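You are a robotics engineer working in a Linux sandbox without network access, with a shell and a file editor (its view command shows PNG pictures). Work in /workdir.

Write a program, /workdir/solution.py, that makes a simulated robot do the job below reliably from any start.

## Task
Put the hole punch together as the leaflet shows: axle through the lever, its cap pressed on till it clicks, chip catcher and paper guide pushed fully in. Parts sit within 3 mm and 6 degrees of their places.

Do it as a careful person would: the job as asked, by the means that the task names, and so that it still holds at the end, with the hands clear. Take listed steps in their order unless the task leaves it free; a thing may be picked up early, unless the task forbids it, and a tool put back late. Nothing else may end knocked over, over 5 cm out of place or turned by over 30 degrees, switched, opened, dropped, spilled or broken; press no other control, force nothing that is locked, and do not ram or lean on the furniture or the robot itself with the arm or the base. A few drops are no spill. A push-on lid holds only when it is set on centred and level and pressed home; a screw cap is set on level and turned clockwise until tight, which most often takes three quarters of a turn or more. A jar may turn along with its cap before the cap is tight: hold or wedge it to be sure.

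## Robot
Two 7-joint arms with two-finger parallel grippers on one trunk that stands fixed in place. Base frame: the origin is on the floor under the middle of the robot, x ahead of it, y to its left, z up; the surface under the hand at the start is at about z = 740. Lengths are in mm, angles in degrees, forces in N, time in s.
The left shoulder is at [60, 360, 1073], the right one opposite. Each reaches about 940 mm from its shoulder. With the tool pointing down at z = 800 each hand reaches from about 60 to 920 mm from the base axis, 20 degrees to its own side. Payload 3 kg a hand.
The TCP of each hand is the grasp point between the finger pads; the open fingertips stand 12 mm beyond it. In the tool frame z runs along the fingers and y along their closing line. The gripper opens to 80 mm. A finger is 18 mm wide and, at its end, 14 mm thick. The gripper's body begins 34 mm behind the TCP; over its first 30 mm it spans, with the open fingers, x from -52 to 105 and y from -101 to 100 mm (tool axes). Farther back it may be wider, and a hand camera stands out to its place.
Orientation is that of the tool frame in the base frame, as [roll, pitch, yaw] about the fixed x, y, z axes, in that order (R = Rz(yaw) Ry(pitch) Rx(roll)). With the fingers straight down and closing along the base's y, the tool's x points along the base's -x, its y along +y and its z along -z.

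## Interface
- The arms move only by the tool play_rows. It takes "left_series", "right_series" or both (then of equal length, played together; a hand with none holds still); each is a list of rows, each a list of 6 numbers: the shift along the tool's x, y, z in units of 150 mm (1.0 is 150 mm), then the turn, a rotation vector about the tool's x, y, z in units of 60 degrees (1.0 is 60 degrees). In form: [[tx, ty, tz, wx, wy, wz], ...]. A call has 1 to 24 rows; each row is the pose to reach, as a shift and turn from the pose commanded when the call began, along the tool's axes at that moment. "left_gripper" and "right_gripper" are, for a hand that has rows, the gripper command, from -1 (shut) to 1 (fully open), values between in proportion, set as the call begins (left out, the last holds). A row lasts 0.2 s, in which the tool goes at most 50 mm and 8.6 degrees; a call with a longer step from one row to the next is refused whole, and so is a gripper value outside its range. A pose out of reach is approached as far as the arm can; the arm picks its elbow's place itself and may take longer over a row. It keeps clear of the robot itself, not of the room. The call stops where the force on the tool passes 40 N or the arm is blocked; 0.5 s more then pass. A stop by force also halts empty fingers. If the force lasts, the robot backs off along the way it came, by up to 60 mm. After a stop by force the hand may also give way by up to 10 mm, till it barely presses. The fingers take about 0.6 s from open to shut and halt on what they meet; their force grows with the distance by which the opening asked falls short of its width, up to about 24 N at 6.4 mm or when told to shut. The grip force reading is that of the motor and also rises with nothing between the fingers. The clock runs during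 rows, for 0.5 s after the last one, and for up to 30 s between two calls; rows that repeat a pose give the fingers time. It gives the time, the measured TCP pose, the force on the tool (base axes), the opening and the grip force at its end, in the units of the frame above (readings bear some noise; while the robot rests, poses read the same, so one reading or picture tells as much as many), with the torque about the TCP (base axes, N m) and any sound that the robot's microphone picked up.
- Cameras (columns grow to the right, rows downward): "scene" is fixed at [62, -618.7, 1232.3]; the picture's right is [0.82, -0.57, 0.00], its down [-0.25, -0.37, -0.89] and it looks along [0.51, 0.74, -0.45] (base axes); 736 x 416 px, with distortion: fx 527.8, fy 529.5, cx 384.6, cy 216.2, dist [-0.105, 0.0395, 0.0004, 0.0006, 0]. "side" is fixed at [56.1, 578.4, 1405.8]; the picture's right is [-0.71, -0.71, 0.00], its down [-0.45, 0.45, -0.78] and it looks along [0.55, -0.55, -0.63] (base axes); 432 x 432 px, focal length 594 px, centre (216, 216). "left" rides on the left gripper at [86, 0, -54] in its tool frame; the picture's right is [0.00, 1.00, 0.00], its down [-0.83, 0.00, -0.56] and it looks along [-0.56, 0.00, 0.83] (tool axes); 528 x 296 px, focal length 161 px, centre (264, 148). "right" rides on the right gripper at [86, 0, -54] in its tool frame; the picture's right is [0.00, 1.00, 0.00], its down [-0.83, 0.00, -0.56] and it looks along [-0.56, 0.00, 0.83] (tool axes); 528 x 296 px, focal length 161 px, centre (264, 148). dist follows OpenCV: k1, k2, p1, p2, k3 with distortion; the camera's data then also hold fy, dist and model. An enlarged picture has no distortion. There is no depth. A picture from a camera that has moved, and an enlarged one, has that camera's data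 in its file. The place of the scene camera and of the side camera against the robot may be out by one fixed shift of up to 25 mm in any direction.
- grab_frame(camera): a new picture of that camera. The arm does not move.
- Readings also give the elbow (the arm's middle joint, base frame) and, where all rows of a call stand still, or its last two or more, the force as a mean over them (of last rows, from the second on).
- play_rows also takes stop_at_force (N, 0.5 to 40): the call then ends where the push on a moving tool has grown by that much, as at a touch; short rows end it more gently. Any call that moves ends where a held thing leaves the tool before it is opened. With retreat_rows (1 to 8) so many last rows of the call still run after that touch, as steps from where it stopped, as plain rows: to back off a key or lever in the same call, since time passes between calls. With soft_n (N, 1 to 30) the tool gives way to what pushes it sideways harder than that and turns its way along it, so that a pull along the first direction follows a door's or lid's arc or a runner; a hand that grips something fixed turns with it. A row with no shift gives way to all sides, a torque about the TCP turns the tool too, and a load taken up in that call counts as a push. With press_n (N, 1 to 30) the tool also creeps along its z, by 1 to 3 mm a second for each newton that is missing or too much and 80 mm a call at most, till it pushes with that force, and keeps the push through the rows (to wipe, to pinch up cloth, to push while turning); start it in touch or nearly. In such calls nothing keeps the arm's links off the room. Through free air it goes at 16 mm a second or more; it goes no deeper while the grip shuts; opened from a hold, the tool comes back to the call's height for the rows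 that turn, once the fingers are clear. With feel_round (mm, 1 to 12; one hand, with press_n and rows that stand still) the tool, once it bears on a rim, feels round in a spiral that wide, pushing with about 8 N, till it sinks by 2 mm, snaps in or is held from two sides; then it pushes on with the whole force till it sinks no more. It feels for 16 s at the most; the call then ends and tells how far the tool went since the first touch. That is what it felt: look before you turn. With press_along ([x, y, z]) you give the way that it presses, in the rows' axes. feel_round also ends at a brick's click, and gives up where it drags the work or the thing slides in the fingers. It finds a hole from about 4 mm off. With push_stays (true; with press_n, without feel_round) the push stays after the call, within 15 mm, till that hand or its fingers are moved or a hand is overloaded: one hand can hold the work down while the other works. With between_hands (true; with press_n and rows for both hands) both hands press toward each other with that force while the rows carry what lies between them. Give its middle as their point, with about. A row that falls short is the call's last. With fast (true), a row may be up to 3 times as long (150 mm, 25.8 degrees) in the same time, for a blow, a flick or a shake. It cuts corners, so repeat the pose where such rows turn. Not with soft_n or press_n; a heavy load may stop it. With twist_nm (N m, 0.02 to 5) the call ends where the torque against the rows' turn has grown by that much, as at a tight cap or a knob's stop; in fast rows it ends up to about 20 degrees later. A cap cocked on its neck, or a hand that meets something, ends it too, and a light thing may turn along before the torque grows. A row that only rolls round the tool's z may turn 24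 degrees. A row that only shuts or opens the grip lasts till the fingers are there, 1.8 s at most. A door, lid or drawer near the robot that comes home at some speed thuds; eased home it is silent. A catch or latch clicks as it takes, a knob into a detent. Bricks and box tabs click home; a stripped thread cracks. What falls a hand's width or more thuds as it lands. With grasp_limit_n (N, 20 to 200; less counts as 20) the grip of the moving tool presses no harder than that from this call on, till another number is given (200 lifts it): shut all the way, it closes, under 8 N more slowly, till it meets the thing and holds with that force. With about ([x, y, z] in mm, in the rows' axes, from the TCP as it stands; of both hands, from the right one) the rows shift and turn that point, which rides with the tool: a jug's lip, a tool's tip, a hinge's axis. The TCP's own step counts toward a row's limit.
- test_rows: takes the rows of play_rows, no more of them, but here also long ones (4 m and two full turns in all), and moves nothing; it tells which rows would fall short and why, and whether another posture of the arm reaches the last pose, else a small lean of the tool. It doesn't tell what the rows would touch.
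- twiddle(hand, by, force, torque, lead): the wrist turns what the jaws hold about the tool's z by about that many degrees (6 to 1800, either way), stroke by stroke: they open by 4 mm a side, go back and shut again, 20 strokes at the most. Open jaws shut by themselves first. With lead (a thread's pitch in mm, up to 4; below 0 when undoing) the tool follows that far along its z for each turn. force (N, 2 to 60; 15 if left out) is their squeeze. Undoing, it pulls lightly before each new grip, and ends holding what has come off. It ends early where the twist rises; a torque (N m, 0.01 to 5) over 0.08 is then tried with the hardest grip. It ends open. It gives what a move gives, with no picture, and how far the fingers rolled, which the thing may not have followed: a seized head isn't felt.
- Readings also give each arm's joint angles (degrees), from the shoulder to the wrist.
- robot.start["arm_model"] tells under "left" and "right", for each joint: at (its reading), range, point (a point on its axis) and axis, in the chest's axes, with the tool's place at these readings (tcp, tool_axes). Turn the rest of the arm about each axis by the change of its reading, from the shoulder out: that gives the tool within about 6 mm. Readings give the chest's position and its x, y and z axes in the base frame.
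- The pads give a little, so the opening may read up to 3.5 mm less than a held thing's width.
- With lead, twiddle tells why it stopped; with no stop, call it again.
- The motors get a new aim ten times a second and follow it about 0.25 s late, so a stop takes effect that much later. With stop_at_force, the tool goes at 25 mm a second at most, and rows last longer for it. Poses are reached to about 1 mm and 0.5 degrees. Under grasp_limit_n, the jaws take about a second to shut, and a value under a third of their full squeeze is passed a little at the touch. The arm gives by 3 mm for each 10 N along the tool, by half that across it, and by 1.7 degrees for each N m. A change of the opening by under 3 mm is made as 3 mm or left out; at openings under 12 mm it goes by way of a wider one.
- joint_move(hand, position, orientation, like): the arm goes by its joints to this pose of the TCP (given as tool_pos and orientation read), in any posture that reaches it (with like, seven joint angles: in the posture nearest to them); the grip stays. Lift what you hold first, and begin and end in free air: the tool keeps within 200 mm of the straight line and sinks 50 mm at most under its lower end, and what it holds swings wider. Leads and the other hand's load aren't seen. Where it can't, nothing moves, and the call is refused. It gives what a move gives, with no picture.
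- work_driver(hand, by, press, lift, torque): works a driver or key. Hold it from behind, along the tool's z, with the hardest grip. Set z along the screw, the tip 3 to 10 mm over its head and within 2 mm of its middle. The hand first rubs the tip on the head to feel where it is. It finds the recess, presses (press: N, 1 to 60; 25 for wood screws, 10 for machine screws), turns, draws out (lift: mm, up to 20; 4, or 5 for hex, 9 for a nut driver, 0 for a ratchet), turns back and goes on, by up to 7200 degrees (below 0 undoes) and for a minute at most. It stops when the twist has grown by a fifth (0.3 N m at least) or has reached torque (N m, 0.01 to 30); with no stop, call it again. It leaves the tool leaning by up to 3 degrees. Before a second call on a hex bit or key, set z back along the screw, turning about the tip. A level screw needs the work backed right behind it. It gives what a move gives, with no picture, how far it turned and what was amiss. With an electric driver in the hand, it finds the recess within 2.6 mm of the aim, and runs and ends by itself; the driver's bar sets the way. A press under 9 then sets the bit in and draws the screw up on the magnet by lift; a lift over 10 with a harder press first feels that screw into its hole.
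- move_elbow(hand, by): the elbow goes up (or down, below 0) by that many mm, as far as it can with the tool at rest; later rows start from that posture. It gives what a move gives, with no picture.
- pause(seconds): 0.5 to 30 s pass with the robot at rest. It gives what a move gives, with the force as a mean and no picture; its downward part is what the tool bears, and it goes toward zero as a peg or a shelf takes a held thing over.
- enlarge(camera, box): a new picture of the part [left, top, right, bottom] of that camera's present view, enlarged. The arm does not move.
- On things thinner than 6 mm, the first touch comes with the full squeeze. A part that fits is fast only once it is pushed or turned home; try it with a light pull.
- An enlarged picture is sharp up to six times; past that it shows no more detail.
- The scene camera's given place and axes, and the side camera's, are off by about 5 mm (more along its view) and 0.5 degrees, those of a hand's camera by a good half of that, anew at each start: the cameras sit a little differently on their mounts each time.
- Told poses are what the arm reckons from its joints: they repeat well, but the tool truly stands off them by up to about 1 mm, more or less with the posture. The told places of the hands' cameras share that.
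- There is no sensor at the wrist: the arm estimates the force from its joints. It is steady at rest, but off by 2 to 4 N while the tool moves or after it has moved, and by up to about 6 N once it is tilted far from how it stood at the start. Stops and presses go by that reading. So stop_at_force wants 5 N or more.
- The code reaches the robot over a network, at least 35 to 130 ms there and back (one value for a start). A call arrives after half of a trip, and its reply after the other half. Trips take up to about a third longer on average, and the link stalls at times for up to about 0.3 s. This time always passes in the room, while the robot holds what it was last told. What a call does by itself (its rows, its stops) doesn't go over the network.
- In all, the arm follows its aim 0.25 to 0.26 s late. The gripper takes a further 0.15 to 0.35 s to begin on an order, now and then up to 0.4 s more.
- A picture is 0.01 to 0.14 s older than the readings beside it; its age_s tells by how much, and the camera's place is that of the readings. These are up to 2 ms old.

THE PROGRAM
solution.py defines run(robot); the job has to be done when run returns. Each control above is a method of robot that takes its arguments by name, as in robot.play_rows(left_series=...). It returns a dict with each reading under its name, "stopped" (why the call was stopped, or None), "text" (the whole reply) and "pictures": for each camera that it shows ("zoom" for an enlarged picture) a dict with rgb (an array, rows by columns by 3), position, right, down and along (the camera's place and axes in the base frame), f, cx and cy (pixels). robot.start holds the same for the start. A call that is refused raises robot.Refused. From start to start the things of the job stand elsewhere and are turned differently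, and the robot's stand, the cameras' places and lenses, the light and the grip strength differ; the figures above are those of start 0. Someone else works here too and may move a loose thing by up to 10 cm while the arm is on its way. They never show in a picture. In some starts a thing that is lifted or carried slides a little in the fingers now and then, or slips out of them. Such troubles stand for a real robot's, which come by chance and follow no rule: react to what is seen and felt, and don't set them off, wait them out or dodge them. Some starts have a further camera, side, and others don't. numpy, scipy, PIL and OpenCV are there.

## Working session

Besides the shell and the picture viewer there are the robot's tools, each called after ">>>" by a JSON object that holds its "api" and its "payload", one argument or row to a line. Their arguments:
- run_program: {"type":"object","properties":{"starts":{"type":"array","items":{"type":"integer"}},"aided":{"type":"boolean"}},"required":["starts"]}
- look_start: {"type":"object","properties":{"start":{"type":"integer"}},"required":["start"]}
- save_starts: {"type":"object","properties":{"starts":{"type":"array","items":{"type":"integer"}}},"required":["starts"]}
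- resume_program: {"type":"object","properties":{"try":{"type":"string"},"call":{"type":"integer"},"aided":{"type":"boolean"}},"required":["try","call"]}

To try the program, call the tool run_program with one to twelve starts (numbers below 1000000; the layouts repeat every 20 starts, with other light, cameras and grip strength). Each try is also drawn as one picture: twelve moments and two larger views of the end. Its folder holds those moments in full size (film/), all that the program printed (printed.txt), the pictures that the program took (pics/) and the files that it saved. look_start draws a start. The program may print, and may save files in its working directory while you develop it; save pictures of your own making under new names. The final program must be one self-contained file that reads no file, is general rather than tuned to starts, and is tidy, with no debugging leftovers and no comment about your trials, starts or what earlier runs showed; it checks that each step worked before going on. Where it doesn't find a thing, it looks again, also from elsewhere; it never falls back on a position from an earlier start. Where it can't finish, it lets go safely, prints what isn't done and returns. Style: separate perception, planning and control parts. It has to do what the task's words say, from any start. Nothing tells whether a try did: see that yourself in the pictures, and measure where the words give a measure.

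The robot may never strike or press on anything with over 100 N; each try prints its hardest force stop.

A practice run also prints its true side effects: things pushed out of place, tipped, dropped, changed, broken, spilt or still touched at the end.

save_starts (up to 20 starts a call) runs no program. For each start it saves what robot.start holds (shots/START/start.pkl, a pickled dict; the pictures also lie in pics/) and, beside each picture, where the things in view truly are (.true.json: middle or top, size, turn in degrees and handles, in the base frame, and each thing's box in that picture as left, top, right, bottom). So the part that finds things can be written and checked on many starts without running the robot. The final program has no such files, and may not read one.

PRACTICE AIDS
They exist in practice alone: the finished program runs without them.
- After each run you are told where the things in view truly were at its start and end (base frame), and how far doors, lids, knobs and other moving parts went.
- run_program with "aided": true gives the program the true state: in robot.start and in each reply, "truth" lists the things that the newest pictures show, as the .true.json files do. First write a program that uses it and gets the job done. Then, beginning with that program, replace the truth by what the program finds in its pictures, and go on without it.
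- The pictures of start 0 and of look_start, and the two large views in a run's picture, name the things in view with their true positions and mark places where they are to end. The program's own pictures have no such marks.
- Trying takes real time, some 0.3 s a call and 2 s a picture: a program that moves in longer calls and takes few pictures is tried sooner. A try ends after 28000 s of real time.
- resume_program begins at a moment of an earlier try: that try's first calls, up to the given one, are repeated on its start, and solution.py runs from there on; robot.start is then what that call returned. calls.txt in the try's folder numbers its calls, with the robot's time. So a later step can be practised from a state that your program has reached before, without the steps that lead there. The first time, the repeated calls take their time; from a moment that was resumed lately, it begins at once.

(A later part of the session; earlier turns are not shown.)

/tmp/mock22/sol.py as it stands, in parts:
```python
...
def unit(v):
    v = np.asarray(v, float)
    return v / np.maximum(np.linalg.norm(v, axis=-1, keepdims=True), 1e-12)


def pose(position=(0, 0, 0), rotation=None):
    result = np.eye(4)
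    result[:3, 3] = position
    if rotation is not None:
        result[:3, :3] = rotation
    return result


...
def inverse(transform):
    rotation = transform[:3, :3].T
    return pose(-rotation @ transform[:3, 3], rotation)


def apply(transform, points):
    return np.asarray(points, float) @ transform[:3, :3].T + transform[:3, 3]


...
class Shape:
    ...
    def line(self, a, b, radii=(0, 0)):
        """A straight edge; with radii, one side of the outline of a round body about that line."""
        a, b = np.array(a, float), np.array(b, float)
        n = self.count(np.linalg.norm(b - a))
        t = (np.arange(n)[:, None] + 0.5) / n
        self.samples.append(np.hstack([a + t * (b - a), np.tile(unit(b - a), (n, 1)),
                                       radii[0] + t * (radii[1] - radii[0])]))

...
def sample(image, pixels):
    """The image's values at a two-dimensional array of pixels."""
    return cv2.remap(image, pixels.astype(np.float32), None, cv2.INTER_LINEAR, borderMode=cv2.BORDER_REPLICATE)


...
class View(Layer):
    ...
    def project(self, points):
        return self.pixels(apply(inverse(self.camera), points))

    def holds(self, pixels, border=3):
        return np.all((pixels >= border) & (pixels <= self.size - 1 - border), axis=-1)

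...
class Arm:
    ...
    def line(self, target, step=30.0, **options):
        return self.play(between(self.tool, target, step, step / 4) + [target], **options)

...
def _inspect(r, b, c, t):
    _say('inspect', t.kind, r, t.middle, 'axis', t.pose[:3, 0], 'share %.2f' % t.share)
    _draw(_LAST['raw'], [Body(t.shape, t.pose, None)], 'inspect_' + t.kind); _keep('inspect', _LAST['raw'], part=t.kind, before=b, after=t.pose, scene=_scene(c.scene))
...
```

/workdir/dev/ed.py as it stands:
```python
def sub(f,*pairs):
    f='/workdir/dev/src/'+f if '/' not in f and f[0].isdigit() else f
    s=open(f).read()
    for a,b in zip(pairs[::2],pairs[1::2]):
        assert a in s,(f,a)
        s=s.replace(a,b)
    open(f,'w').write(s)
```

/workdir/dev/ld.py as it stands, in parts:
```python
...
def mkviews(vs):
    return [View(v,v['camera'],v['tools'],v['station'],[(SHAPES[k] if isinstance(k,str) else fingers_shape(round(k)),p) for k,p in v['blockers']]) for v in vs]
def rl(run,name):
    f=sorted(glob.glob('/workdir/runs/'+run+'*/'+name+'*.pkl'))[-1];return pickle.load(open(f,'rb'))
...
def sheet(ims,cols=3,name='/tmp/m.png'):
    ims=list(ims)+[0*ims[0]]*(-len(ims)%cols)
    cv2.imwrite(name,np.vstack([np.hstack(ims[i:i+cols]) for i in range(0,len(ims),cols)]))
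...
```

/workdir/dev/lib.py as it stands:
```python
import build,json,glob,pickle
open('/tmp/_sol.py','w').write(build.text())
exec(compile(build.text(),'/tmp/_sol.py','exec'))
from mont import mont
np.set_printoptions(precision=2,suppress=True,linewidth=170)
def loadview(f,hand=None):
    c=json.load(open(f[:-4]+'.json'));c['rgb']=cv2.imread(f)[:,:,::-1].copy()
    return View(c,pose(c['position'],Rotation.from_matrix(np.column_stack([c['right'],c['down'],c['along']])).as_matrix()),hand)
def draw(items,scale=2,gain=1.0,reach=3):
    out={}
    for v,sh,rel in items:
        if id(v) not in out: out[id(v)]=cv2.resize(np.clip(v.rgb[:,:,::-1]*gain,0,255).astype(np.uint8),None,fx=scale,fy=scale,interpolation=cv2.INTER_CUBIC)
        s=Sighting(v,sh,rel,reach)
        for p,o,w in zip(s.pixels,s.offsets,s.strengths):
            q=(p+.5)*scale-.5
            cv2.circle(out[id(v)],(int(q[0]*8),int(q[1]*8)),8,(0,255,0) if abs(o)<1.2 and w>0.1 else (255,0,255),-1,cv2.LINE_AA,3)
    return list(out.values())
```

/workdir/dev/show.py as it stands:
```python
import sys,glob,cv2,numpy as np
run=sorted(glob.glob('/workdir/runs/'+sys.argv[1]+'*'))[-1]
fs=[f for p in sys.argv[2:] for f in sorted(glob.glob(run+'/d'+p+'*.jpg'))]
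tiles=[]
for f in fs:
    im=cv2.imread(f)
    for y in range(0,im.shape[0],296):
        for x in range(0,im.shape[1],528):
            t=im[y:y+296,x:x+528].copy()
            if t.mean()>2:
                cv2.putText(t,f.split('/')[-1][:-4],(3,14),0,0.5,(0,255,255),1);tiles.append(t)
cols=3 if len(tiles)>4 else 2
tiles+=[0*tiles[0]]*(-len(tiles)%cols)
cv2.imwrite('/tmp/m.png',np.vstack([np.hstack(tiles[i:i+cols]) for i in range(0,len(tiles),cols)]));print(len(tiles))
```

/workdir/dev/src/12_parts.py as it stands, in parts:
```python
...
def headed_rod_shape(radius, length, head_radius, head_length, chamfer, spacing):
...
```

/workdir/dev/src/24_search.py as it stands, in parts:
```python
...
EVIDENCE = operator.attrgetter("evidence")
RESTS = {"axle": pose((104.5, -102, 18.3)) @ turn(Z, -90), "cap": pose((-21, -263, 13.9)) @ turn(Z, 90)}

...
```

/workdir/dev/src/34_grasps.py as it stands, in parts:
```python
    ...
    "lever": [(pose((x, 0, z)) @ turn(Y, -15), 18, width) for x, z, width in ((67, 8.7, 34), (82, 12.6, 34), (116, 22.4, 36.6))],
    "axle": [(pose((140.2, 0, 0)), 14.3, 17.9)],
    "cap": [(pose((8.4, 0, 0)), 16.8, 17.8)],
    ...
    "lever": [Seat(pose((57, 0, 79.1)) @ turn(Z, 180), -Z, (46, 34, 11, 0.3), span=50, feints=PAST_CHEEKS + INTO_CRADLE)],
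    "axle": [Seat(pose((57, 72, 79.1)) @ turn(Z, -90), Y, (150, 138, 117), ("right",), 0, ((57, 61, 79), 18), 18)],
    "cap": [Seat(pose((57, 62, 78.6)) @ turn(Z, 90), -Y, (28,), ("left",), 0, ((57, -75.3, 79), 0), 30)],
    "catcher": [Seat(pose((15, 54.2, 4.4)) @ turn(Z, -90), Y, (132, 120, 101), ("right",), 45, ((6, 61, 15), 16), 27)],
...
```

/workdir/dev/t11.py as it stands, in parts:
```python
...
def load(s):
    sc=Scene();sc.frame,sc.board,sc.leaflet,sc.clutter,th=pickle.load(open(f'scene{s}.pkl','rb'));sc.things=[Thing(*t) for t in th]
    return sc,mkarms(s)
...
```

```bash
cd /workdir/dev; python3 show.py 024_start126 713 733; cat src/12_parts.py | sed -n 1,175p
```

```text
4

# The frame's origin is under its middle, with x toward its back. A loose part's x runs from its leading tip to the end
# by which it is held, and its z is up.

def section(x, half_width, bottom, top, lean=0.0):
    return [(x + lean, -half_width, bottom), (x + lean, half_width, bottom), (x, half_width, top), (x, -half_width, top)]


def frame_shape():
    shape = Shape(3.0)
    shape.box((-75, 75), (-61, 61), (0, 21.1))
    shape.box((40, 75), (-55, 55), (21.1, 67))
    shape.box((40, 43.2), (-55, 55), (67, 70.8))
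    shape.box((71, 75), (-55, 55), (67, 73.6))
    for side in (-1, 1):
        shape.box((40, 75), (side * 55, side * 61), (21.1, 94))
        shape.box((2.9, 40), (side * 28.1, side * 52.1), (25, 44.6))
        shape.circle((57, side * 55, 79.1), Y, 4.6)
        shape.circle((57, side * 61, 79.1), Y, 4.6)
        shape.circle((15, side * 40, 44.6), Z, 3.1)
        shape.circle((15, side * 40, 48), Z, 9)
        shape.circle((15, side * 40, 48), Z, 11.25)
    shape.outline([(-0.7, -61, 4), (30.7, -61, 4), (30.7, -61, 15.8), (-0.7, -61, 15.8)])
    shape.outline([(-50.3, 61, 4), (-36.5, 61, 4), (-36.5, 61, 15.7), (-50.3, 61, 15.7)])
    return shape.finish()


def headed_rod_shape(radius, length, head_radius, head_length, chamfer, spacing):
    shape = Shape(spacing, shiny=True)
    shape.round((0, 0, 0), (2.7, 0, 0), 1.3, radius, rims=(True, False))
    shape.round((2.7, 0, 0), (length - head_length, 0, 0), radius, rims=(False, True))
    shape.round((length - head_length, 0, 0), (length - chamfer, 0, 0), head_radius, rims=(True, chamfer > 0.5))
    shape.round((length - chamfer, 0, 0), (length, 0, 0), head_radius, head_radius - chamfer, edges=False)
    shape.circle((length, 0, 0), X, head_radius - chamfer)
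    return shape.finish()


def spring_shape():
    shape = Shape(1.2, detail=2.2, trust=0.05)
    shape.round((1, 0, 0), (19, 0, 0), 6.85)
    for x, end in ((1, 0), (19, 20)):
        shape.round((x, 0, 0), (end, 0, 0), 6.7, 5.8, edges=False)
        shape.circle((end, 0, 0), X, 4.8)
    for x in np.linspace(3, 17, 7):
        shape.stripe((x, 0, 0), X, 6.85)
    return shape.finish()


def cap_shape():
    shape = Shape(1.2)
    shape.round((0, 0, 0), (16.8, 0, 0), 8.9, rims=(True, False))
    shape.round((16.8, 0, 0), (17.8, 0, 0), 8.9, 7.8, rims=(False, True))
    shape.circle((0, 0, 0), X, 4.6)
    return shape.finish()


def lever_shape():
    shape = Shape(3.0)
    shape.box((-12.9, 12.9), (-53.9, 53.9), (-12, 11.6))
    shape.box((12.9, 52.1), (-53.9, 53.9), (-3.8, 11.6))
    shape.loft(section(52.1, 17, 0, 10), section(100.8, 17, 13.3, 22.2, 2.5))
    shape.loft(section(100.8, 18.3, 14.5, 22.4, 2.5), section(137, 18.3, 24, 31.8, 2.5))
    for side in (-1, 1):
        shape.circle((0, side * 53.9, 0), Y, 4.5)
    return shape.finish()


def catcher_shape():
    shape = Shape(2.5)
    shape.loft(section(0, 12.5, 2, 9), section(4, 15.3, 0, 11))
    shape.box((4, 5.5), (-15.3, 15.3), (0, 11))
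    shape.box((5.5, 112.2), (-13.3, 13.3), (0, 2))
    shape.box((112.2, 115.2), (-15.3, 15.3), (0, 11))
    for side in (-1, 1):
        shape.box((5.5, 112.2), (side * 13.3, side * 15.3), (0, 11))
    shape.box((115.2, 131), (-15, 15), (-0.5, 25.7))
    return shape.finish()


def guide_shape():
    shape = Shape(2.5)
    shape.loft(section(0, 4.2, 2, 9), section(4.7, 6.55, 0, 10.8))
    shape.box((4.7, 131), (-6.55, 6.55), (0, 10.8))
    shape.box((131, 143.8), (-10.7, 10.7), (-0.5, 27.6))
    return shape.finish()


def bushings_shape(shape):
    for y in (-19.3, -66.5):
        shape.round((-100, y, 0), (-100, y, 20), 9, edges=False)
    return shape


def board_shape():
    """The kit's board with its pegs, bushings and rests."""
    shape = bushings_shape(Shape(6.0))
    shape.box((-130, 130), (-290, 290), (-BOARD_THICKNESS, 0))
    for y in (28.5, 76):
        shape.round((-100, y, 0), (-100, y, 7.5), 3, edges=False)
    shape.box((20, 101), (176, 186.5), (0, 7.5), edges=False)
    for y in (-129.5, -209.5):
        for x, height in (((96, 100), 19), ((100, 109), 14.3), ((109, 113), 19)):
            shape.box(x, (y - 7, y + 7), (0, height), edges=False)
    shape.box((-33.5, -6.5), (-261.3, -247.6), (0, 5), edges=False)
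    for x in (-33.5, -10.5):
        shape.box((x, x + 4), (-261.3, -247.6), (5, 8), edges=False)
    return shape.finish()


def leaflet_shape():
    """The leaning card, with its origin at the middle of its foot."""
    shape = Shape(12.0)
    shape.loft(section(0, 211, 0, 262, 0) + np.outer((0, 0, 151, 151), X), section(190, 211, 0, 262), edges=False)
    shape.outline(shape.rings[0][0] + 4 * Z)
    return shape.finish()


def patch_shape():
    """A piece of the ground, for planning views of it."""
    shape = Shape(8.0)
    for radius in (12, 28):
        shape.circle((0, 0, 3), Z, radius)
    return shape.finish()


@functools.cache
def fingers_shape(opening):
    shape = Shape()
    for side in (-1, 1):
        shape.box((-9, 9), side * (opening / 2 + np.array([0, 14])), (-7, 12), edges=False)
        shape.box((-11, 11), side * (opening / 2 + np.array([5, 27])), (-34, -7), edges=False)
    return shape.finish()


def palm_shape():
    """The gripper's body and the wrist, in the tool's frame."""
    shape = Shape()
    shape.box((-20, 20), (-102, 102), (-60, -34), edges=False)
    shape.box((-20, 28), (-102, 102), (-110, -60), edges=False)
    shape.box((-52, -20), (-18, 18), (-86, -47), edges=False)
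    shape.round((0, 0, -110), (0, 0, -265), 46, 60, edges=False)
    return shape.finish()


def camera_shape():
    shape = Shape()
    shape.box((76, 110), (-12, 12), (-82, -48), edges=False)
    shape.box((28, 90), (-8, 8), (-100, -74), edges=False)
    return shape.finish()


BOARD_THICKNESS = 8.0

SHAPES = {
    "board": board_shape(),
    "bushings": bushings_shape(Shape()).finish(),
    "leaflet": leaflet_shape(),
    "patch": patch_shape(),
    "palm": palm_shape(),
    "camera": camera_shape(),
    "frame": frame_shape(),
    "spring": spring_shape(),
    "pin": headed_rod_shape(2.85, 47.7, 7.85, 9.6, 0.3, 1.5),
    "lever": lever_shape(),
    "axle": headed_rod_shape(3.9, 147.1, 8.95, 14.5, 1.0, 2.0),
    "cap": cap_shape(),
    "catcher": catcher_shape(),
    "guide": guide_shape(),
}
```

View /tmp/m.png

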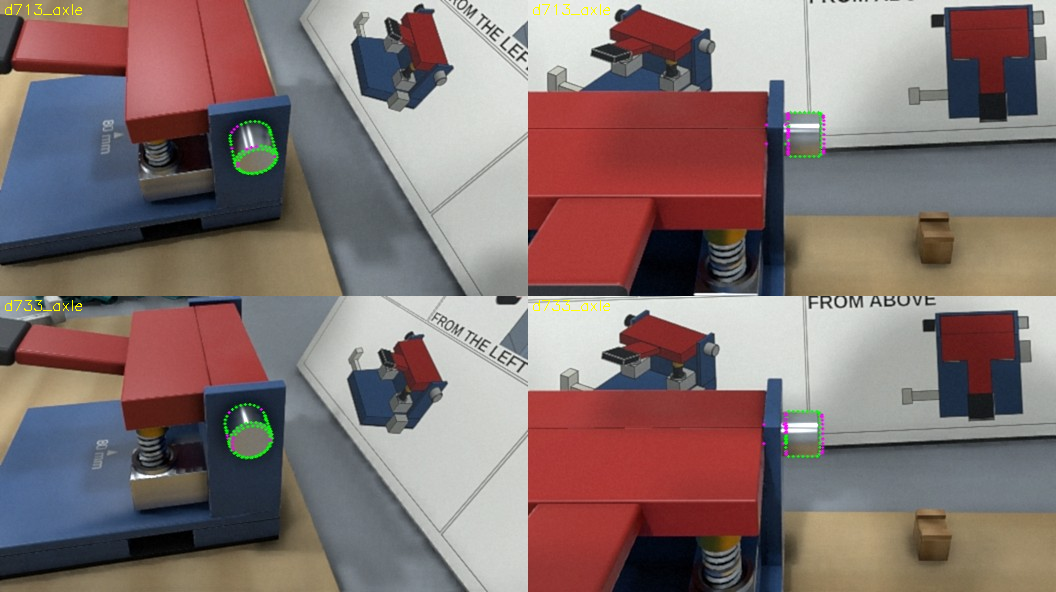

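```bash
cd /workdir/dev; cat ld.py; python3 - <<'E'
import pickle,cv2,numpy as np
ims=[]
for f in ['024_start126/v733_examine.pkl','024_start123/v416_examine.pkl','024_start134/v463_examine.pkl']:
    d=pickle.load(open('../runs/'+f,'rb'))
    row=[]
    for v in d['views']:
        p=d['after']@np.array([140,0,0,1]);l=np.linalg.inv(v['camera'])@p
        u=np.array([v['cx'],v['cy']])+v['f']*l[:2]/l[2]
        c=cv2.getRectSubPix(v['rgb'],(90,70),tuple(map(float,u)))
        row.append(cv2.resize(c,None,fx=4.5,fy=4.5,interpolation=cv2.INTER_CUBIC)[::-1,::-1,::-1])
    ims.append(np.vstack(row))
cv2.imwrite('/tmp/m.png',np.hstack(ims))
E
```

```text
from lib import *
def mkscene(t):
    sc=Scene();sc.frame,sc.board,sc.leaflet,sc.clutter,th=t
    for k,p,s in th:
        x=Thing(k,p);sc.things.append(x)
        if s: x.seat=min(SEATS[k],key=lambda q:np.linalg.norm((sc.frame@q.pose)[:3,3]-p[:3,3]))
    return sc
def mkviews(vs):
    return [View(v,v['camera'],v['tools'],v['station'],[(SHAPES[k] if isinstance(k,str) else fingers_shape(round(k)),p) for k,p in v['blockers']]) for v in vs]
def rl(run,name):
    f=sorted(glob.glob('/workdir/runs/'+run+'*/'+name+'*.pkl'))[-1];return pickle.load(open(f,'rb'))
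def show(views,bodies,name='/tmp/m.png',cols=3):
    ims=[]
    for v in views:
        im=np.clip(v.rgb[:,:,::-1]*min(2.0,120/v.rgb.mean()),0,255).astype(np.uint8).copy()
        for b in bodies:
            s=Sighting(v,b.shape,b.carrier(v)@b.pose,0.3)
            for p,o,w in zip(s.pixels,s.offsets,s.strengths):
                cv2.circle(im,(int(p[0]*8),int(p[1]*8)),7,(0,255,0) if abs(o)<1.3 and w>0.1 else (255,0,255),-1,cv2.LINE_AA,3)
        ims.append(cv2.resize(im,(528,296))[::-1,::-1])
    return ims
def sheet(ims,cols=3,name='/tmp/m.png'):
    ims=list(ims)+[0*ims[0]]*(-len(ims)%cols)
    cv2.imwrite(name,np.vstack([np.hstack(ims[i:i+cols]) for i in range(0,len(ims),cols)]))
def pic(run,n):
    f=glob.glob('/workdir/runs/%s*/pics/%03d_*.png'%(run,n))[0];c=json.load(open(f[:-4]+'.json'));c['rgb']=cv2.imread(f)[:,:,::-1].copy();return c
def told(c): return pose(c['position'],Rotation.from_matrix(np.column_stack([c['right'],c['down'],c['along']])).as_matrix())
```

View /tmp/m.png

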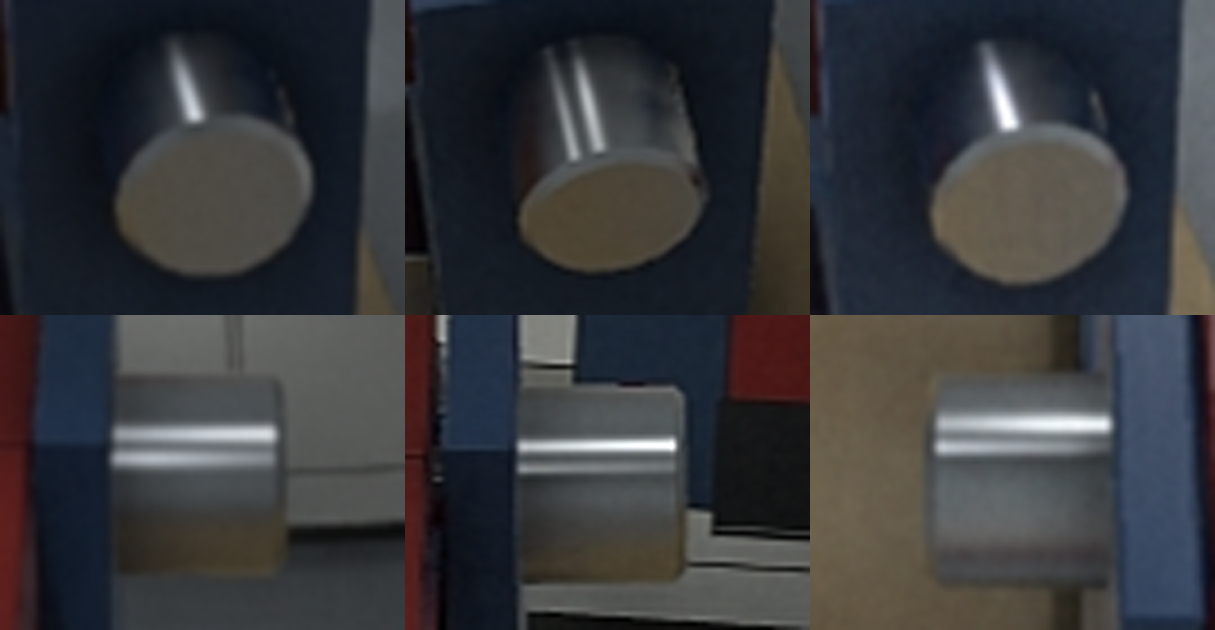

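```bash
cd /workdir/dev; export OMP_NUM_THREADS=1 OPENBLAS_NUM_THREADS=1; cat > t42.py <<'E'
from ld import *
ims=[]
for f in sorted(glob.glob('/workdir/runs/02[34]*/v*_inspect.pkl')):
    d=pickle.load(open(f,'rb'))
    if d['part']!='axle': continue
    for v in mkviews(d['views']):
        P=d['after'];eye=apply(inverse(P),v.camera[:3,3]);r=unit(eye-(73,0,0))
        if abs(r[0])>0.4: continue
        side=unit(np.cross(r,X))
        x,y=np.meshgrid(np.r_[np.arange(-6,14,.1),np.arange(126,154,.1)],np.arange(-11,11,.1))
        im=sample(v.rgb,v.project(apply(P,x[...,None]*X+y[...,None]*side)))
        im=np.clip(im[:,:,::-1]*110/im.mean(),0,255).astype(np.uint8).copy()
        for m in (0,2.7,132.6,147.1):
            c=int(np.abs(x[0]-m).argmin());cv2.line(im,(c,0),(c,25),(0,0,255),1);cv2.line(im,(c,195),(c,220),(0,0,255),1)
        cv2.putText(im,f.split('/')[-2][-3:]+' %.2f'%r[0],(3,14),0,.5,(0,255,255));ims.append(im)
print(len(ims));sheet(ims[:9],3)
E
python3 t42.py
```

```text
29
```

View /tmp/m.png

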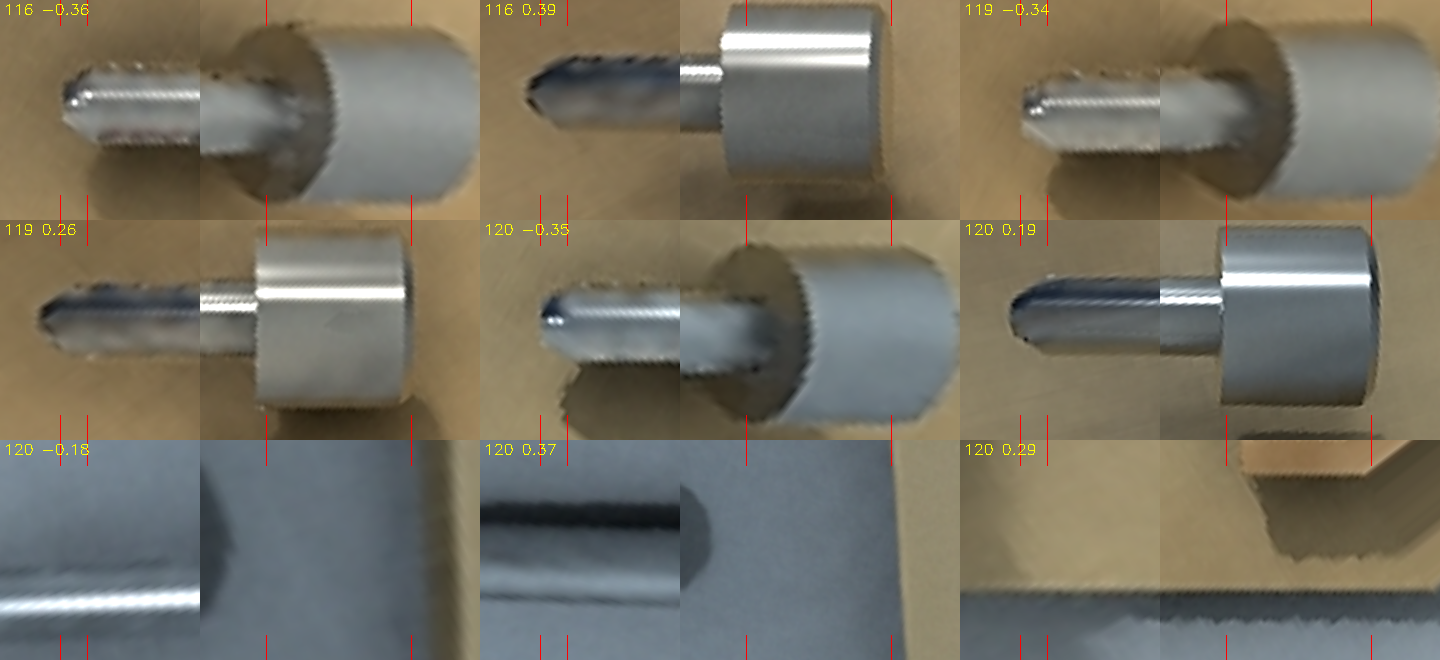

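```bash
cd /workdir/dev; export OMP_NUM_THREADS=1 OPENBLAS_NUM_THREADS=1; cat ed.py; python3 - <<'E'
from ed import sub
sub('12_parts.py','headed_rod_shape(3.9, 147.1, 8.95, 14.5, 1.0, 2.0)','headed_rod_shape(3.9, 149.4, 8.95, 15.8, 1.0, 2.0)')
sub('34_grasps.py','(pose((140.2, 0, 0)), 14.3, 17.9)','(pose((141.2, 0, 0)), 15, 17.9)','pose((57, 72, 79.1))','pose((57, 72.6, 79.1))','(150, 138, 117)','(151, 139, 118)','((57, -75.3, 79), 0)','((57, -76.8, 79), 0)')
sub('24_search.py','pose((104.5, -102, 18.3))','pose((104.5, -101.3, 18.3))')
E
python3 show.py 024_start134 603 799; cat src/32_clearance.py src/36_routes.py; grep -A8 "^\[45|157" ../runs/024_start134/trace.txt | cut -c1-220
```

```text
def sub(f,*pairs):
    f='/workdir/dev/src/'+f if '/' not in f and f[0].isdigit() else f
    s=open(f).read()
    for a,b in zip(pairs[::2],pairs[1::2]):
        assert a in s,(f,a)
        s=s.replace(a,b)
    open(f,'w').write(s)
4


# ======================================================================================================================
# Planning: clearance
# ======================================================================================================================

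STILL = np.zeros((1, 3))


class Terrain:
    """The heights of everything on the table, also widened by several margins."""

    MARGINS = (1, 3, 7, 18)
    SIZE = np.array([1000, 1400])
    FINGER_COSTS = np.array([np.inf, 0.8, 0.25, 0, 0])
    PALM_COSTS = np.array([np.inf, np.inf, 0.8, 0.25, 0])
    PALM = np.vstack([SHAPES["palm"].skin(9.0), SHAPES["camera"].skin(7.0)])

    def __init__(self, scene, without=()):
        self.origin = np.round(scene.board[:2, 3] - self.SIZE / 2)
        self.heights = np.full(self.SIZE, scene.table, np.float32)
        np.maximum.at(self.heights, self.cells(scene.clutter), scene.clutter[:, 2])
        self.heights = cv2.dilate(self.heights, np.ones((15, 15)))
        np.maximum.at(self.heights, self.cells(scene.bumps), scene.bumps[:, 2])
        for shape, place in scene.surroundings() + scene.solids(without):
            self.add(shape, place @ pose(-6 * X) if shape is SHAPES["leaflet"] else place)
        discs = [cv2.getStructuringElement(cv2.MORPH_ELLIPSE, (2 * margin + 1,) * 2) for margin in self.MARGINS]
        self.widened = np.dstack([cv2.dilate(self.heights, disc) for disc in discs])

    def cells(self, points):
        return tuple(np.moveaxis(np.clip(points[..., :2] - self.origin + 0.5, 0, self.SIZE - 1).astype(int), -1, 0))

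    def add(self, shape, place):
        for planes, rings in zip(shape.planes @ inverse(place), shape.rings):
            rows, columns = (slice(c.min(), c.max() + 1) for c in self.cells(apply(place, np.vstack(rings))))
            x, y = np.ogrid[rows, columns]
            a, b, c, d = np.unique(planes, axis=0).T[..., None, None]
            c = np.where(np.abs(c) < 1e-4, 1e-4, c)
            levels = -(a * (x + self.origin[0]) + b * (y + self.origin[1]) + d) / c
            top, bottom = np.where(c > 0, levels, np.inf).min(axis=0), np.where(c < 0, levels, -np.inf).max(axis=0)
            self.heights[rows, columns] = np.maximum(self.heights[rows, columns], np.where(top > bottom, top, 0))

    def room(self, points, shifts=STILL):
        """For each shift of the points, how many of the margins they keep from everything."""
        near = points[points[:, 2] + shifts[:, 2].min() < self.widened[self.cells(points)][:, -1]]
        moved = near + shifts[:, None]
        return (moved[..., 2:] > self.widened[self.cells(moved)]).all(axis=1).sum(axis=1)

    def hand_costs(self, tool, opening, shifts=STILL):
        """How tight it is for the hand at each shift of a pose; infinite where it would touch."""
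        fingers = apply(tool, fingers_shape(round(opening)).skin(5.0))
        return (self.FINGER_COSTS[self.room(fingers - 1.2 * Z, shifts)]
                + self.PALM_COSTS[self.room(apply(tool, self.PALM) - 4 * Z, shifts)])

    def flat_spots(self, radius, near, count):
        """Places with nothing round them within the radius, the nearest to a point first."""
        steps = cv2.morphologyEx(self.heights, cv2.MORPH_GRADIENT, np.ones((3, 3))) > 0.3
        free = cv2.distanceTransform((~steps).astype(np.uint8), cv2.DIST_L2, 5)[::10, ::10]
        spots = np.argwhere(free > radius) * 10 + self.origin
        for _ in range(count):
            spot = spots[np.linalg.norm(spots - near, axis=1).argmin()]
            yield np.r_[spot, self.heights[self.cells(spot)]]
            spots = spots[np.linalg.norm(spots - spot, axis=1) > 80]


def arm_gaps(arm, angles, other_balls, terrain):
    """For each posture, how far the arm keeps from the other arm's balls and its forearm from the things."""
    (balls, radii), (others, other_radii) = arm.kinematics.balls(angles, arm.load), other_balls
    apart = np.linalg.norm(balls[:, :, None] - others.reshape(-1, 3), axis=3)
    apart -= radii[:, None] + np.tile(other_radii, len(others))
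    links = len(Kinematics.ARM_BALLS)
    rims = balls[:, :links, None] + radii[:links, None, None] * np.array([-Z, X - 0.5 * Z, Y - 0.5 * Z, -Y - 0.5 * Z])
    above = rims[..., 2] - terrain.widened[terrain.cells(rims)][..., -1]
    return np.minimum(apart.min(axis=(1, 2)), above.min(axis=(1, 2)))


def reach_costs(arm, tools, terrain, other_balls=None, least_gap=12):
    """How awkward each tool pose is for the arm; the other arm is parked unless its balls are given."""
    angles, strain = arm.kinematics.postures(tools)
    gaps = arm_gaps(arm, angles, other_balls or arm.other.kinematics.balls(arm.other.parked), terrain)
    leans = np.degrees(np.arccos(np.clip(-tools[:, 2, 2], -1, 1)))
    crowding = np.where(gaps < least_gap, np.inf, 3 * np.maximum(1 - gaps / (least_gap + 70), 0) ** 2)
    for old in arm.shunned:
        strain = strain + 5 * np.exp(-np.sum(((tools - old)[:, :3] / (0.5, 0.5, 0.5, 80)) ** 2, axis=(1, 2)))
    return strain + crowding + 0.5 * (leans / 60) ** 2


# ======================================================================================================================
# Planning: viewpoints, pushes and routes
# ======================================================================================================================

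WRIST = np.array([0, 0, -215, 1.0])


def plan_views(arm, terrain, focus, subjects, blockers, taken, way, distances):
    """The tool poses from which the arm's camera sees the subjects from a new direction, the best first.

    A subject is a shape, its pose, and how far beyond its edge nearest to the focus the others count. `taken` are
    earlier camera places; a direction counts little as new where it differs along the way only.
    """
    tools = []
    for yaw, elevation, distance in itertools.product(range(0, 360, 20), (20, 35, 50, 65, 82), distances):
        tool = hand_pose((0, 0, 0), yaw, 48 - elevation)
        tools.append(shifted(tool, focus - apply(tool @ MOUNT, distance * unit((0, -0.14, 1)))))
    tools = np.array(tools)
    wrists, other_wrist = tools[:, :3] @ WRIST, arm.other.tool[:3] @ WRIST
    crossing = np.maximum(1 - arm.side * (wrists[:, 1] - other_wrist[1]) / 200, 0)
    for least_gap in (55, 35, 15):
        costs = 0.6 * reach_costs(arm, tools, terrain, arm.other.balls(), least_gap) + crossing ** 2
        if np.isfinite(costs).sum() >= 8:
            break
    for i in np.flatnonzero(np.isfinite(costs)):
        eye = apply(tools[i], MOUNT[:3, 3])
        costs[i] += terrain.hand_costs(shifted(tools[i], -15 * Z), arm.opening)[0]
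        costs[i] += 0.6 * np.log(np.linalg.norm(eye - focus))
        for old in taken:
            sights = (np.array([eye, old]) - focus) @ (np.eye(3) - 0.8 * np.outer(way, way))
            costs[i] -= 0.8 * np.log(0.06 + np.sin(np.radians(angle_between(*sights))) ** 2)
        for subject in subjects if np.isfinite(costs[i]) else ():
            costs[i] -= np.log(0.01 + visibility(eye, focus, blockers, *subject))
    return tools[costs.argsort()[:np.isfinite(costs).sum()]]


def visibility(eye, focus, blockers, shape, place, radius):
    """The share of a shape's edges near the focus that is seen from the eye."""
    apart = np.linalg.norm(apply(place, shape.points) - focus, axis=1)
    near = np.flatnonzero(apart < apart.min() + radius)
    near, local = near[::len(near) // 90 + 1], apply(inverse(place), eye)
    points = shape.edge_points(local, near)
    seen = ~shape.hides(points, local) & ~hidden(apply(place, points), eye, blockers, shape)
    return np.mean(seen * np.linalg.norm(np.cross(shape.tangents[near], unit(points - local)), axis=1))


def plan_touch(arm, terrain, point, direction, opening, other_balls):
    """The tool pose whose fingertips bear on a point of an upright face, pushing along a level direction."""
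    heading = np.degrees(np.arctan2(direction[1], direction[0]))
    tools = []
    for tilt, side, rise in itertools.product((20, 30, 40, 50, 60), (1, -1), (0, 3)):
        tool = hand_pose((0, 0, 0), heading + 90 - 90 * side, side * tilt)
        tools.append(shifted(tool, point + rise * Z - apply(tool, (-9 * side, 0, 12))))
    costs = reach_costs(arm, np.array(tools), terrain, other_balls) + np.tile([0, 0.3], len(tools) // 2)
    costs += [terrain.hand_costs(shifted(tool, -4 * direction), opening)[0] for tool in tools]
    return tools[costs.argmin()] if np.isfinite(costs.min()) else None


def joint_route(arm, angles, target):
    """Poses that lead to the target by way of an even turn of all joints to these angles."""
    stops = [arm.tool, *arm.kinematics.forward(np.linspace(arm.angles, angles, 9)[1:-1])[0], target]
    return [step for start, end in zip(stops, stops[1:]) for step in between(start, end)]


def plan_route(arm, terrain, target, margin=25):
    """Poses that lead to the target: up, across at the least height that is clear, and down; None if there are none.

    The way keeps the margin from the other arm, or as much as its ends do, if need be by a bend to the arm's side.
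    """
    goal = arm.kinematics.postures(target[None])[0][0]
    margin = min(margin, arm_gaps(arm, np.array([arm.angles, goal]), arm.other.balls(), terrain).min() - 3)
    (lean, yaw), (last_lean, last_yaw) = lean_and_yaw(arm.tool), lean_and_yaw(target)
    swung = [lean_and_yaw(tool)[1] for tool in arm.kinematics.forward(np.linspace(arm.angles, goal, 12))[0]]
    last_yaw += 360 * round((np.unwrap([yaw] + swung, period=360)[-1] - last_yaw) / 360)
    start, end = arm.tool[:3, 3], target[:3, 3]
    outline = [terrain.PALM, fingers_shape(round(arm.opening)).skin(5.0)]
    outline = np.vstack(outline + ([apply(arm.load.pose, arm.load.shape.skin(7.0))] if arm.load else []))
    heights = np.arange(min(start[2], end[2]), 1250, 20)
    for bend, height in sorted(itertools.product((0, 70, 160), heights), key=sum):
        first, last = (np.r_[point[:2], max(point[2], height)] for point in (start, end))
        steps = max((np.linalg.norm(end - start) + np.pi * bend) / (34 if arm.load else 45),
                    (abs(last_yaw - yaw) + np.linalg.norm(last_lean - lean)) / 7)
        way = [pose(first + t * (last - first) + np.sin(np.pi * t) * bend * arm.side * Y)
               @ nudge(np.r_[0, 0, 0, lean + t * (last_lean - lean)]) @ hand_pose((0, 0, 0), yaw + t * (last_yaw - yaw))
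               for t in np.linspace(0, 1, int(steps) + 2)]
        if any(terrain.room(apply(tool, outline) - 10 * Z)[0] < len(terrain.MARGINS) for tool in way):
            continue
        poses = between(arm.tool, way[0], 30) + way[1:] + between(way[-1], target, 30)
        angles, reached = arm.kinematics.solve(np.array(poses), np.linspace(arm.angles, goal, len(poses)), 25)
        stretched = angles[:, 3].min() < min(arm.angles[3], goal[3], 38) - 3
        if reached.mean() > 0.85 and not stretched and arm_gaps(arm, angles, arm.other.balls(), terrain).min() > margin:
            return poses
    return None
[45|157] plan spring right 0.6 [548 286 766] lean11@72 yaw72 -> [646  96 811] lean11@18 yaw18 g[18.  0.  0.] short 0
[48|168]   MISS right [-0.43 -3.13  0.41  0.14  0.25  0.2 ] [-0.9  0.2 -0.3] q[ 46  65  10  59  -7  46 -18] d[  9 -10   4] gap 118
[49|173]   MISS right [-0.32 -0.91  2.81 -0.2  -0.4  -0.39] [-0.7  1.3  0.2] q[  4 -24 -11 137 -12  80 -28] d[-13  -4   4] gap 575
[50|176]   MISS right [ 2.09 -2.71  3.17 -0.02  0.25  0.39] [ 0.   0.8 -0.1] q[ 45  66  11  59  -8  46 -17] d[ 10 -12   5] gap 121
[50|176] SETBACK the arm does not get there
[69|196]   share frame 0.33 1629 [630.6  135.47 748.81   0.05   0.07   0.12]
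[69|201]   share frame 0.31 1522 [630.85 136.57 748.57   0.06   0.03   0.13]
[69|230] survey [630.6  135.47 748.42   0.     0.     0.12] lever[659 337 770] 0.59 catcher[ 562 -226  753] 0.41 guide[486 416 762] 0.39 axle[703 -41 766] 0.37 pin[584 -87 756] 0.46 pin[498 115 772] 0.50 cap[ 577 -118  7
[72|256]   face left [578 274 847] lean28@159 yaw160 q[  -4   31   17  109  -13   70 -180] d[12 -6  4] gap 551
```

View /tmp/m.png

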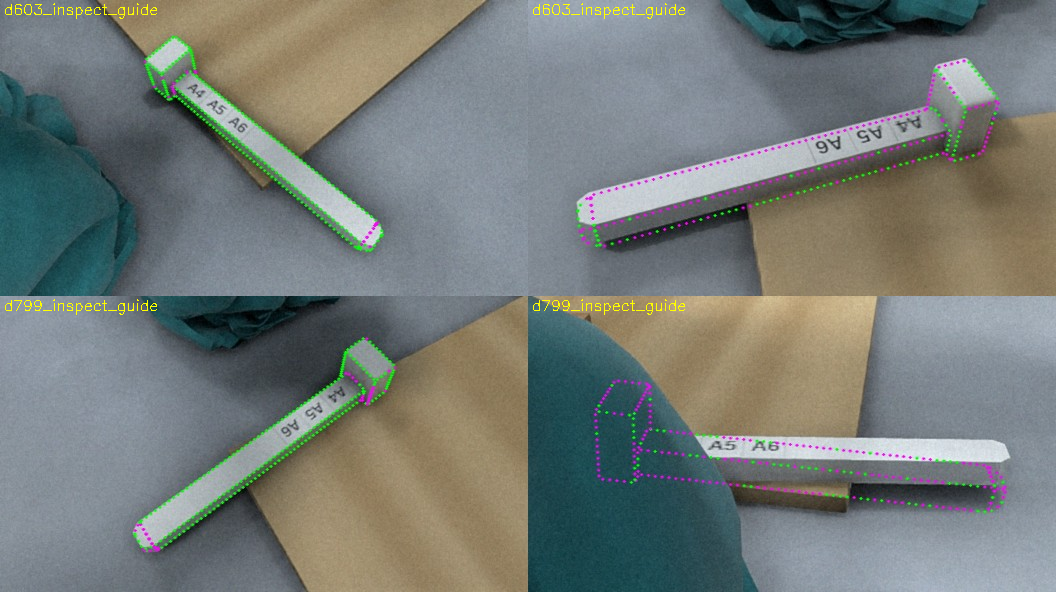

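```bash
cd /workdir/dev; export OMP_NUM_THREADS=1 OPENBLAS_NUM_THREADS=1; ls ../runs/024_start123 | grep "^v5\|^v60" | tr '\n' ' '; grep search_at ../runs/024_start123/trace.txt | head -12 | cut -c1-100; cat t33.py; cat src/10_shapes.py | sed -n 1,150p
```

```text
v513_survey.pkl v518_examine.pkl v536_survey.pkl v541_examine.pkl v547_search.pkl v552_search.pkl v557_search.pkl v563_search.pkl v568_search.pkl v573_search.pkl v581_search.pkl v587_search.pkl v592_search.pkl v597_search.pkl v602_search.pkl v608_inspect.pkl [547|1313] search_at [ 751.89 -108.38  747.89] []
[552|1321] search_at [841.54 -37.94 747.89] []
[557|1334] search_at [706.47 -23.61 768.89] []
[563|1346] search_at [706.37  -3.61 768.89] []
[568|1358] search_at [841.3   12.06 747.89] []
[573|1366] search_at [750.95  81.62 747.89] []
[581|1384] search_at [ 770.44 -193.92  747.89] []
[587|1397] search_at [ 770.74 -373.92  747.89] []
[592|1407] search_at [ 590.44 -194.22  747.89] []
[597|1418] search_at [ 590.74 -374.22  747.89] []
[602|1427] search_at [770.14 -13.92 747.89] [(array([ 843.61, -132.05,  762.94]), np.float64(0.31), 
[613|1455] search_at [590.14 -14.22 747.89] []
from tr import *
kinds=sys.argv[1].split(',')
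for s in map(int,sys.argv[2:]):
    sc,arms=true_scene(s);print('==',s,sc.frame[:3,3],flush=True)
    for kind in 'spring spring pin pin lever axle cap catcher guide'.split():
        th=sc.loose(kind)[0]
        if kind in kinds or kinds==['all']: legs(sc,arms,th)
        else: th.seat=sc.free_seats(kind)[0];sc.move_frame(sc.frame)

# ======================================================================================================================
# Shapes
# ======================================================================================================================

class Shape:
    """A union of convex solids, with points sampled on its edges (for vision) and on its skin (for clearance)."""

    FACETS = 12

    def __init__(self, spacing=2.5, shiny=False, detail=4.0, trust=1.0):
        """The real thing's edges are like the shape's down to `detail` pixels a mm, and count in fits with `trust`."""
        self.spacing, self.shiny, self.detail, self.trust = spacing, shiny, detail, trust
        self.solids, self.rings, self.samples, self.creases, self.stripes = [], [], [], [], []

    def count(self, length, spacing=None):
        return max(2, int(length / (spacing or self.spacing) + 0.637))

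    def line(self, a, b, radii=(0, 0)):
        """A straight edge; with radii, one side of the outline of a round body about that line."""
        a, b = np.array(a, float), np.array(b, float)
        n = self.count(np.linalg.norm(b - a))
        t = (np.arange(n)[:, None] + 0.5) / n
        self.samples.append(np.hstack([a + t * (b - a), np.tile(unit(b - a), (n, 1)),
                                       radii[0] + t * (radii[1] - radii[0])]))

    def outline(self, corners):
        for a, b in zip(corners, np.roll(corners, 1, axis=0)):
            self.line(a, b)

    def circle(self, centre, axis, radius):
        u, v = across(axis)
        n = max(16, self.count(2 * np.pi * radius))
        t = np.arange(n)[:, None] * 2 * np.pi / n
        self.samples.append(np.hstack([centre + radius * (np.cos(t) * u + np.sin(t) * v),
                                       np.cos(t) * v - np.sin(t) * u, np.zeros((n, 1))]))

    def stripe(self, centre, axis, radius):
        """A circle that stands for a texture of edges, whose exact places are not known."""
        self.circle(centre, axis, radius)
        self.stripes.append(self.samples.pop())

    def loft(self, near, far, edges=True):
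        """The convex solid between two polygons with equally many corners."""
        near, far = np.array(near, float), np.array(far, float)
        near_next, far_next = np.roll(near, 1, axis=0), np.roll(far, 1, axis=0)
        normals = np.vstack([np.cross(far_next - near, far - near_next),
                             np.cross(near[1] - near[0], near[2] - near[1]), np.cross(far[1] - far[0], far[2] - far[1])])
        anchors = np.vstack([near, near[0], far[0]])
        middle = (near.mean(axis=0) + far.mean(axis=0)) / 2
        normals = unit(normals) * np.sign(np.sum(normals * (anchors - middle), axis=1))[:, None]
        planes = np.column_stack([normals, -np.sum(normals * anchors, axis=1)])
        self.solids.append(planes[np.arange(self.FACETS + 2) % len(planes)])
        self.rings.append((near, far))
        if edges:
            first = len(self.samples)
            self.outline(near)
            self.outline(far)
            for a, b in zip(near, far):
                self.line(a, b)
            self.creases += self.samples[first:]
            del self.samples[first:]

    def box(self, x, y, z, edges=True):
        rings = [[(x[0], y[0], h), (x[1], y[0], h), (x[1], y[1], h), (x[0], y[1], h)] for h in z]
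        self.loft(*rings, edges)

    def round(self, a, b, radius, end_radius=None, rims=(True, True), edges=True):
        """A cylinder or cone from a to b."""
        a, b = np.array(a, float), np.array(b, float)
        radii = np.array([radius, end_radius or radius])
        u, v = across(b - a)
        t = np.arange(self.FACETS)[:, None] * 2 * np.pi / self.FACETS
        ring = np.cos(t) * u + np.sin(t) * v
        self.loft(a + radii[0] * ring, b + radii[1] * ring, edges=False)
        if edges:
            self.line(a, b, radii)
            self.line(a, b, -radii)
            for centre, r, wanted in zip((a, b), radii, rims):
                if wanted:
                    self.circle(centre, b - a, r)

    def finish(self):
        """Packs the shape into arrays; edges where two solids join flush are left out."""
        self.planes = np.array(self.solids).reshape(-1, self.FACETS + 2, 4)
        samples = [np.zeros((0, 7))] + self.samples
        if self.creases:
            creases = np.vstack(self.creases)
            u = unit(np.cross(creases[:, 3:6], (0.31, 0.17, 0.93)))
            v = np.cross(creases[:, 3:6], u)
            turns = np.arange(24) * np.pi / 12
            inside = sum(self.distance(creases[:, :3] + 0.4 * (np.cos(t) * u + np.sin(t) * v)) < 1e-3 for t in turns)
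            samples.append(creases[(inside != 12) & (inside < 24)])
        self.sharp = sum(map(len, samples))
        samples = np.vstack(samples + self.stripes)
        self.points, self.tangents, self.radii = samples[:, :3], samples[:, 3:6], samples[:, 6]
        if self.rings:
            self.corners = np.vstack([np.vstack(ring) for ring in self.rings])
            self.middle = (self.corners.min(axis=0) + self.corners.max(axis=0)) / 2
            self.extent = np.linalg.norm(self.corners - self.middle, axis=1).max()
        return self

    def distance(self, points):
        """A lower bound of each point's distance from the shape, below zero inside it."""
        return (self.planes[..., :3] @ points.T + self.planes[..., 3:]).max(axis=1).min(axis=0)

    def heights(self, points, inset):
        """The height of the upright solids that each point lies over by more than the inset."""
        tops = np.array([max(near[:, 2].max(), far[:, 2].max()) for near, far in self.rings])
        walls = np.abs(self.planes[..., 2:3]) < 0.1
        over = np.where(walls, self.planes[..., :2] @ points[:, :2].T + self.planes[..., 3:], -np.inf).max(axis=1) < -inset
        return np.where(over, tops[:, None], -np.inf).max(axis=0)

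    def hides(self, points, eye):
        """Whether the shape lies between each point and the eye."""
        if not len(self.planes):
            return np.zeros(len(points), bool)
        start = self.planes[..., :3] @ points.T + self.planes[..., 3:] + 0.25
        rate = self.planes[..., :3] @ (eye - points).T
        crossing = -start / np.where(np.abs(rate) < 1e-9, 1e-9, rate)
        enter = np.where(rate <= -1e-9, crossing, 0).max(axis=1)
        leave = np.where(rate > -1e-9, crossing, 1).min(axis=1)
        return (np.maximum(enter, 0) < np.minimum(leave, 1)).any(axis=0)

    def edge_points(self, eye, chosen=slice(None)):
        """The edge samples as they appear from the eye: those on round bodies move out to the outline."""
        points, tangents, radii = self.points[chosen], self.tangents[chosen], self.radii[chosen, None]
        offset = eye - points
        offset -= tangents * np.sum(offset * tangents, axis=1, keepdims=True)
        cosine = np.minimum(np.abs(radii) / np.maximum(np.linalg.norm(offset, axis=1, keepdims=True), 1e-6), 1)
        toward = unit(offset)
        return points + np.abs(radii) * cosine * toward + radii * np.sqrt(1 - cosine ** 2) * np.cross(tangents, toward)

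    @functools.cache
    def skin(self, spacing=4.0):
        """Points spread over the surface, without the ends of round bodies."""
        patches = []
        for near, far in self.rings:
            patches += [(near[i - 1], near[i], far[i - 1], far[i]) for i in range(len(near))]
            if len(near) == 4:
                patches += [ring[[0, 1, 3, 2]] for ring in (near, far)]
        points = []
        for a, b, c, d in patches:
            s = np.linspace(0, 1, self.count(max(np.linalg.norm(b - a), np.linalg.norm(d - c)), spacing) + 1)
            t = np.linspace(0, 1, self.count(max(np.linalg.norm(c - a), np.linalg.norm(d - b)), spacing) + 1)
            s, t = (m.reshape(-1, 1) for m in np.meshgrid(s, t))
            points.append((1 - t) * (a + s * (b - a)) + t * (c + s * (d - c)))
        points = np.vstack([self.corners] + points)
        return points[np.unique(np.round(points / (0.7 * spacing)), axis=0, return_index=True)[1]]
```

```bash
cd /workdir/dev; export OMP_NUM_THREADS=1 OPENBLAS_NUM_THREADS=1; cat tr.py; python3 - <<'E'
from ld import *
ims=[]
for n in ('v513','v581','v587','v597'):
    d=rl('024_start123',n)
    for v in mkviews(d['views']):
        u=v.project(np.array([700,-310,765.]))
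        if v.holds(u):
            c=cv2.getRectSubPix(v.rgb,(528,296),tuple(map(float,u)));ims.append(np.clip(c[::-1,::-1,::-1]*110/c.mean(),0,255).astype(np.uint8));print(n,v.camera[:3,3],v.size)
sheet(ims,2)
E
```

```text
# scenes from the saved truth
from t11 import *
import json
NAMES={'return spring':'spring','punch pin':'pin','punch lever':'lever','lever axle':'axle','chip catcher':'catcher','paper guide':'guide','axle cap':'cap'}
OFF={'spring':90,'pin':270,'lever':270,'axle':90,'catcher':0,'guide':180,'cap':214}
def truth(s):
    T={}
    for f in glob.glob(f'/workdir/shots/{s%20}/pics/*.true.json'):
        for t in json.load(open(f))['things']:
            if 'centre' in t: T[t['name'],tuple(t['centre'])]=t
    return list(T.values())
def true_scene(s):
    T=truth(s);g=lambda n:next((t for t in T if t['name']==n),None)
    sc=Scene();f=g('punch frame')['centre'];sc.frame=pose((f[0],f[1],748));sc.board=pose((f[0]-30,f[1],748))
    l=g('hole punch leaflet');sc.leaflet=pose((l['centre'][0]-96,l['centre'][1],740))@turn(Z,l['yaw']+90) if l else pose((f[0]+140,f[1],740))
    ref,_=load(22);sc.clutter=ref.clutter+np.r_[(sc.frame-ref.frame)[:2,3],0]
    for t in T:
        k=NAMES.get(t['name'])
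        if not k: continue
        R=turn(Z,t['yaw']+OFF[k]);m=SHAPES[k].middle
        if k=='pin': R=R@turn(Y,t['tilt']-90)
        if k=='spring' and t['tilt']<20: R=UPRIGHT
        if k=='lever' and t['tilt']>2: R=R@turn(Y,t['tilt'])
        if k in RESTS: P=sc.board@RESTS[k]
        else:
            P=pose(t['centre'])@R@pose(-m)
            if k=='pin' and t['tilt']<20: pass
            elif k=='pin': P=sc.settle(k,P,2)
            else: P=sc.settle(k,P,0 if k=='spring' else 12)
        sc.things.append(Thing(k,P))
    return sc,mkarms(s)
def hmap(sc):
    te=Terrain(sc);im=cv2.applyColorMap(np.clip((te.heights-735)*2.5,0,255).astype(np.uint8),cv2.COLORMAP_JET)
    for t in sc.things:
        if t.kind in('spring','pin'):
            for q in apply(t.pose,t.shape.skin(1.5)): im[te.cells(q)]=(255,255,255) if t.kind=='spring' else (0,200,255)
    return im[200:750,250:1150][::-1,::-1].copy()
if __name__=='__main__':
    ims=[]
    for s in range(20):
        sc,_=true_scene(s);im=cv2.resize(hmap(sc),(468,286),interpolation=cv2.INTER_AREA);cv2.putText(im,'%d n%d'%(s,len(sc.things)),(4,20),0,.7,(255,255,255),2);ims.append(im)
    sheet(ims,4)
v513 [ 619.6  -185.35 1208.11] [1008  800]
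v581 [ 810.13 -193.2   994.3 ] [1008  548]
```

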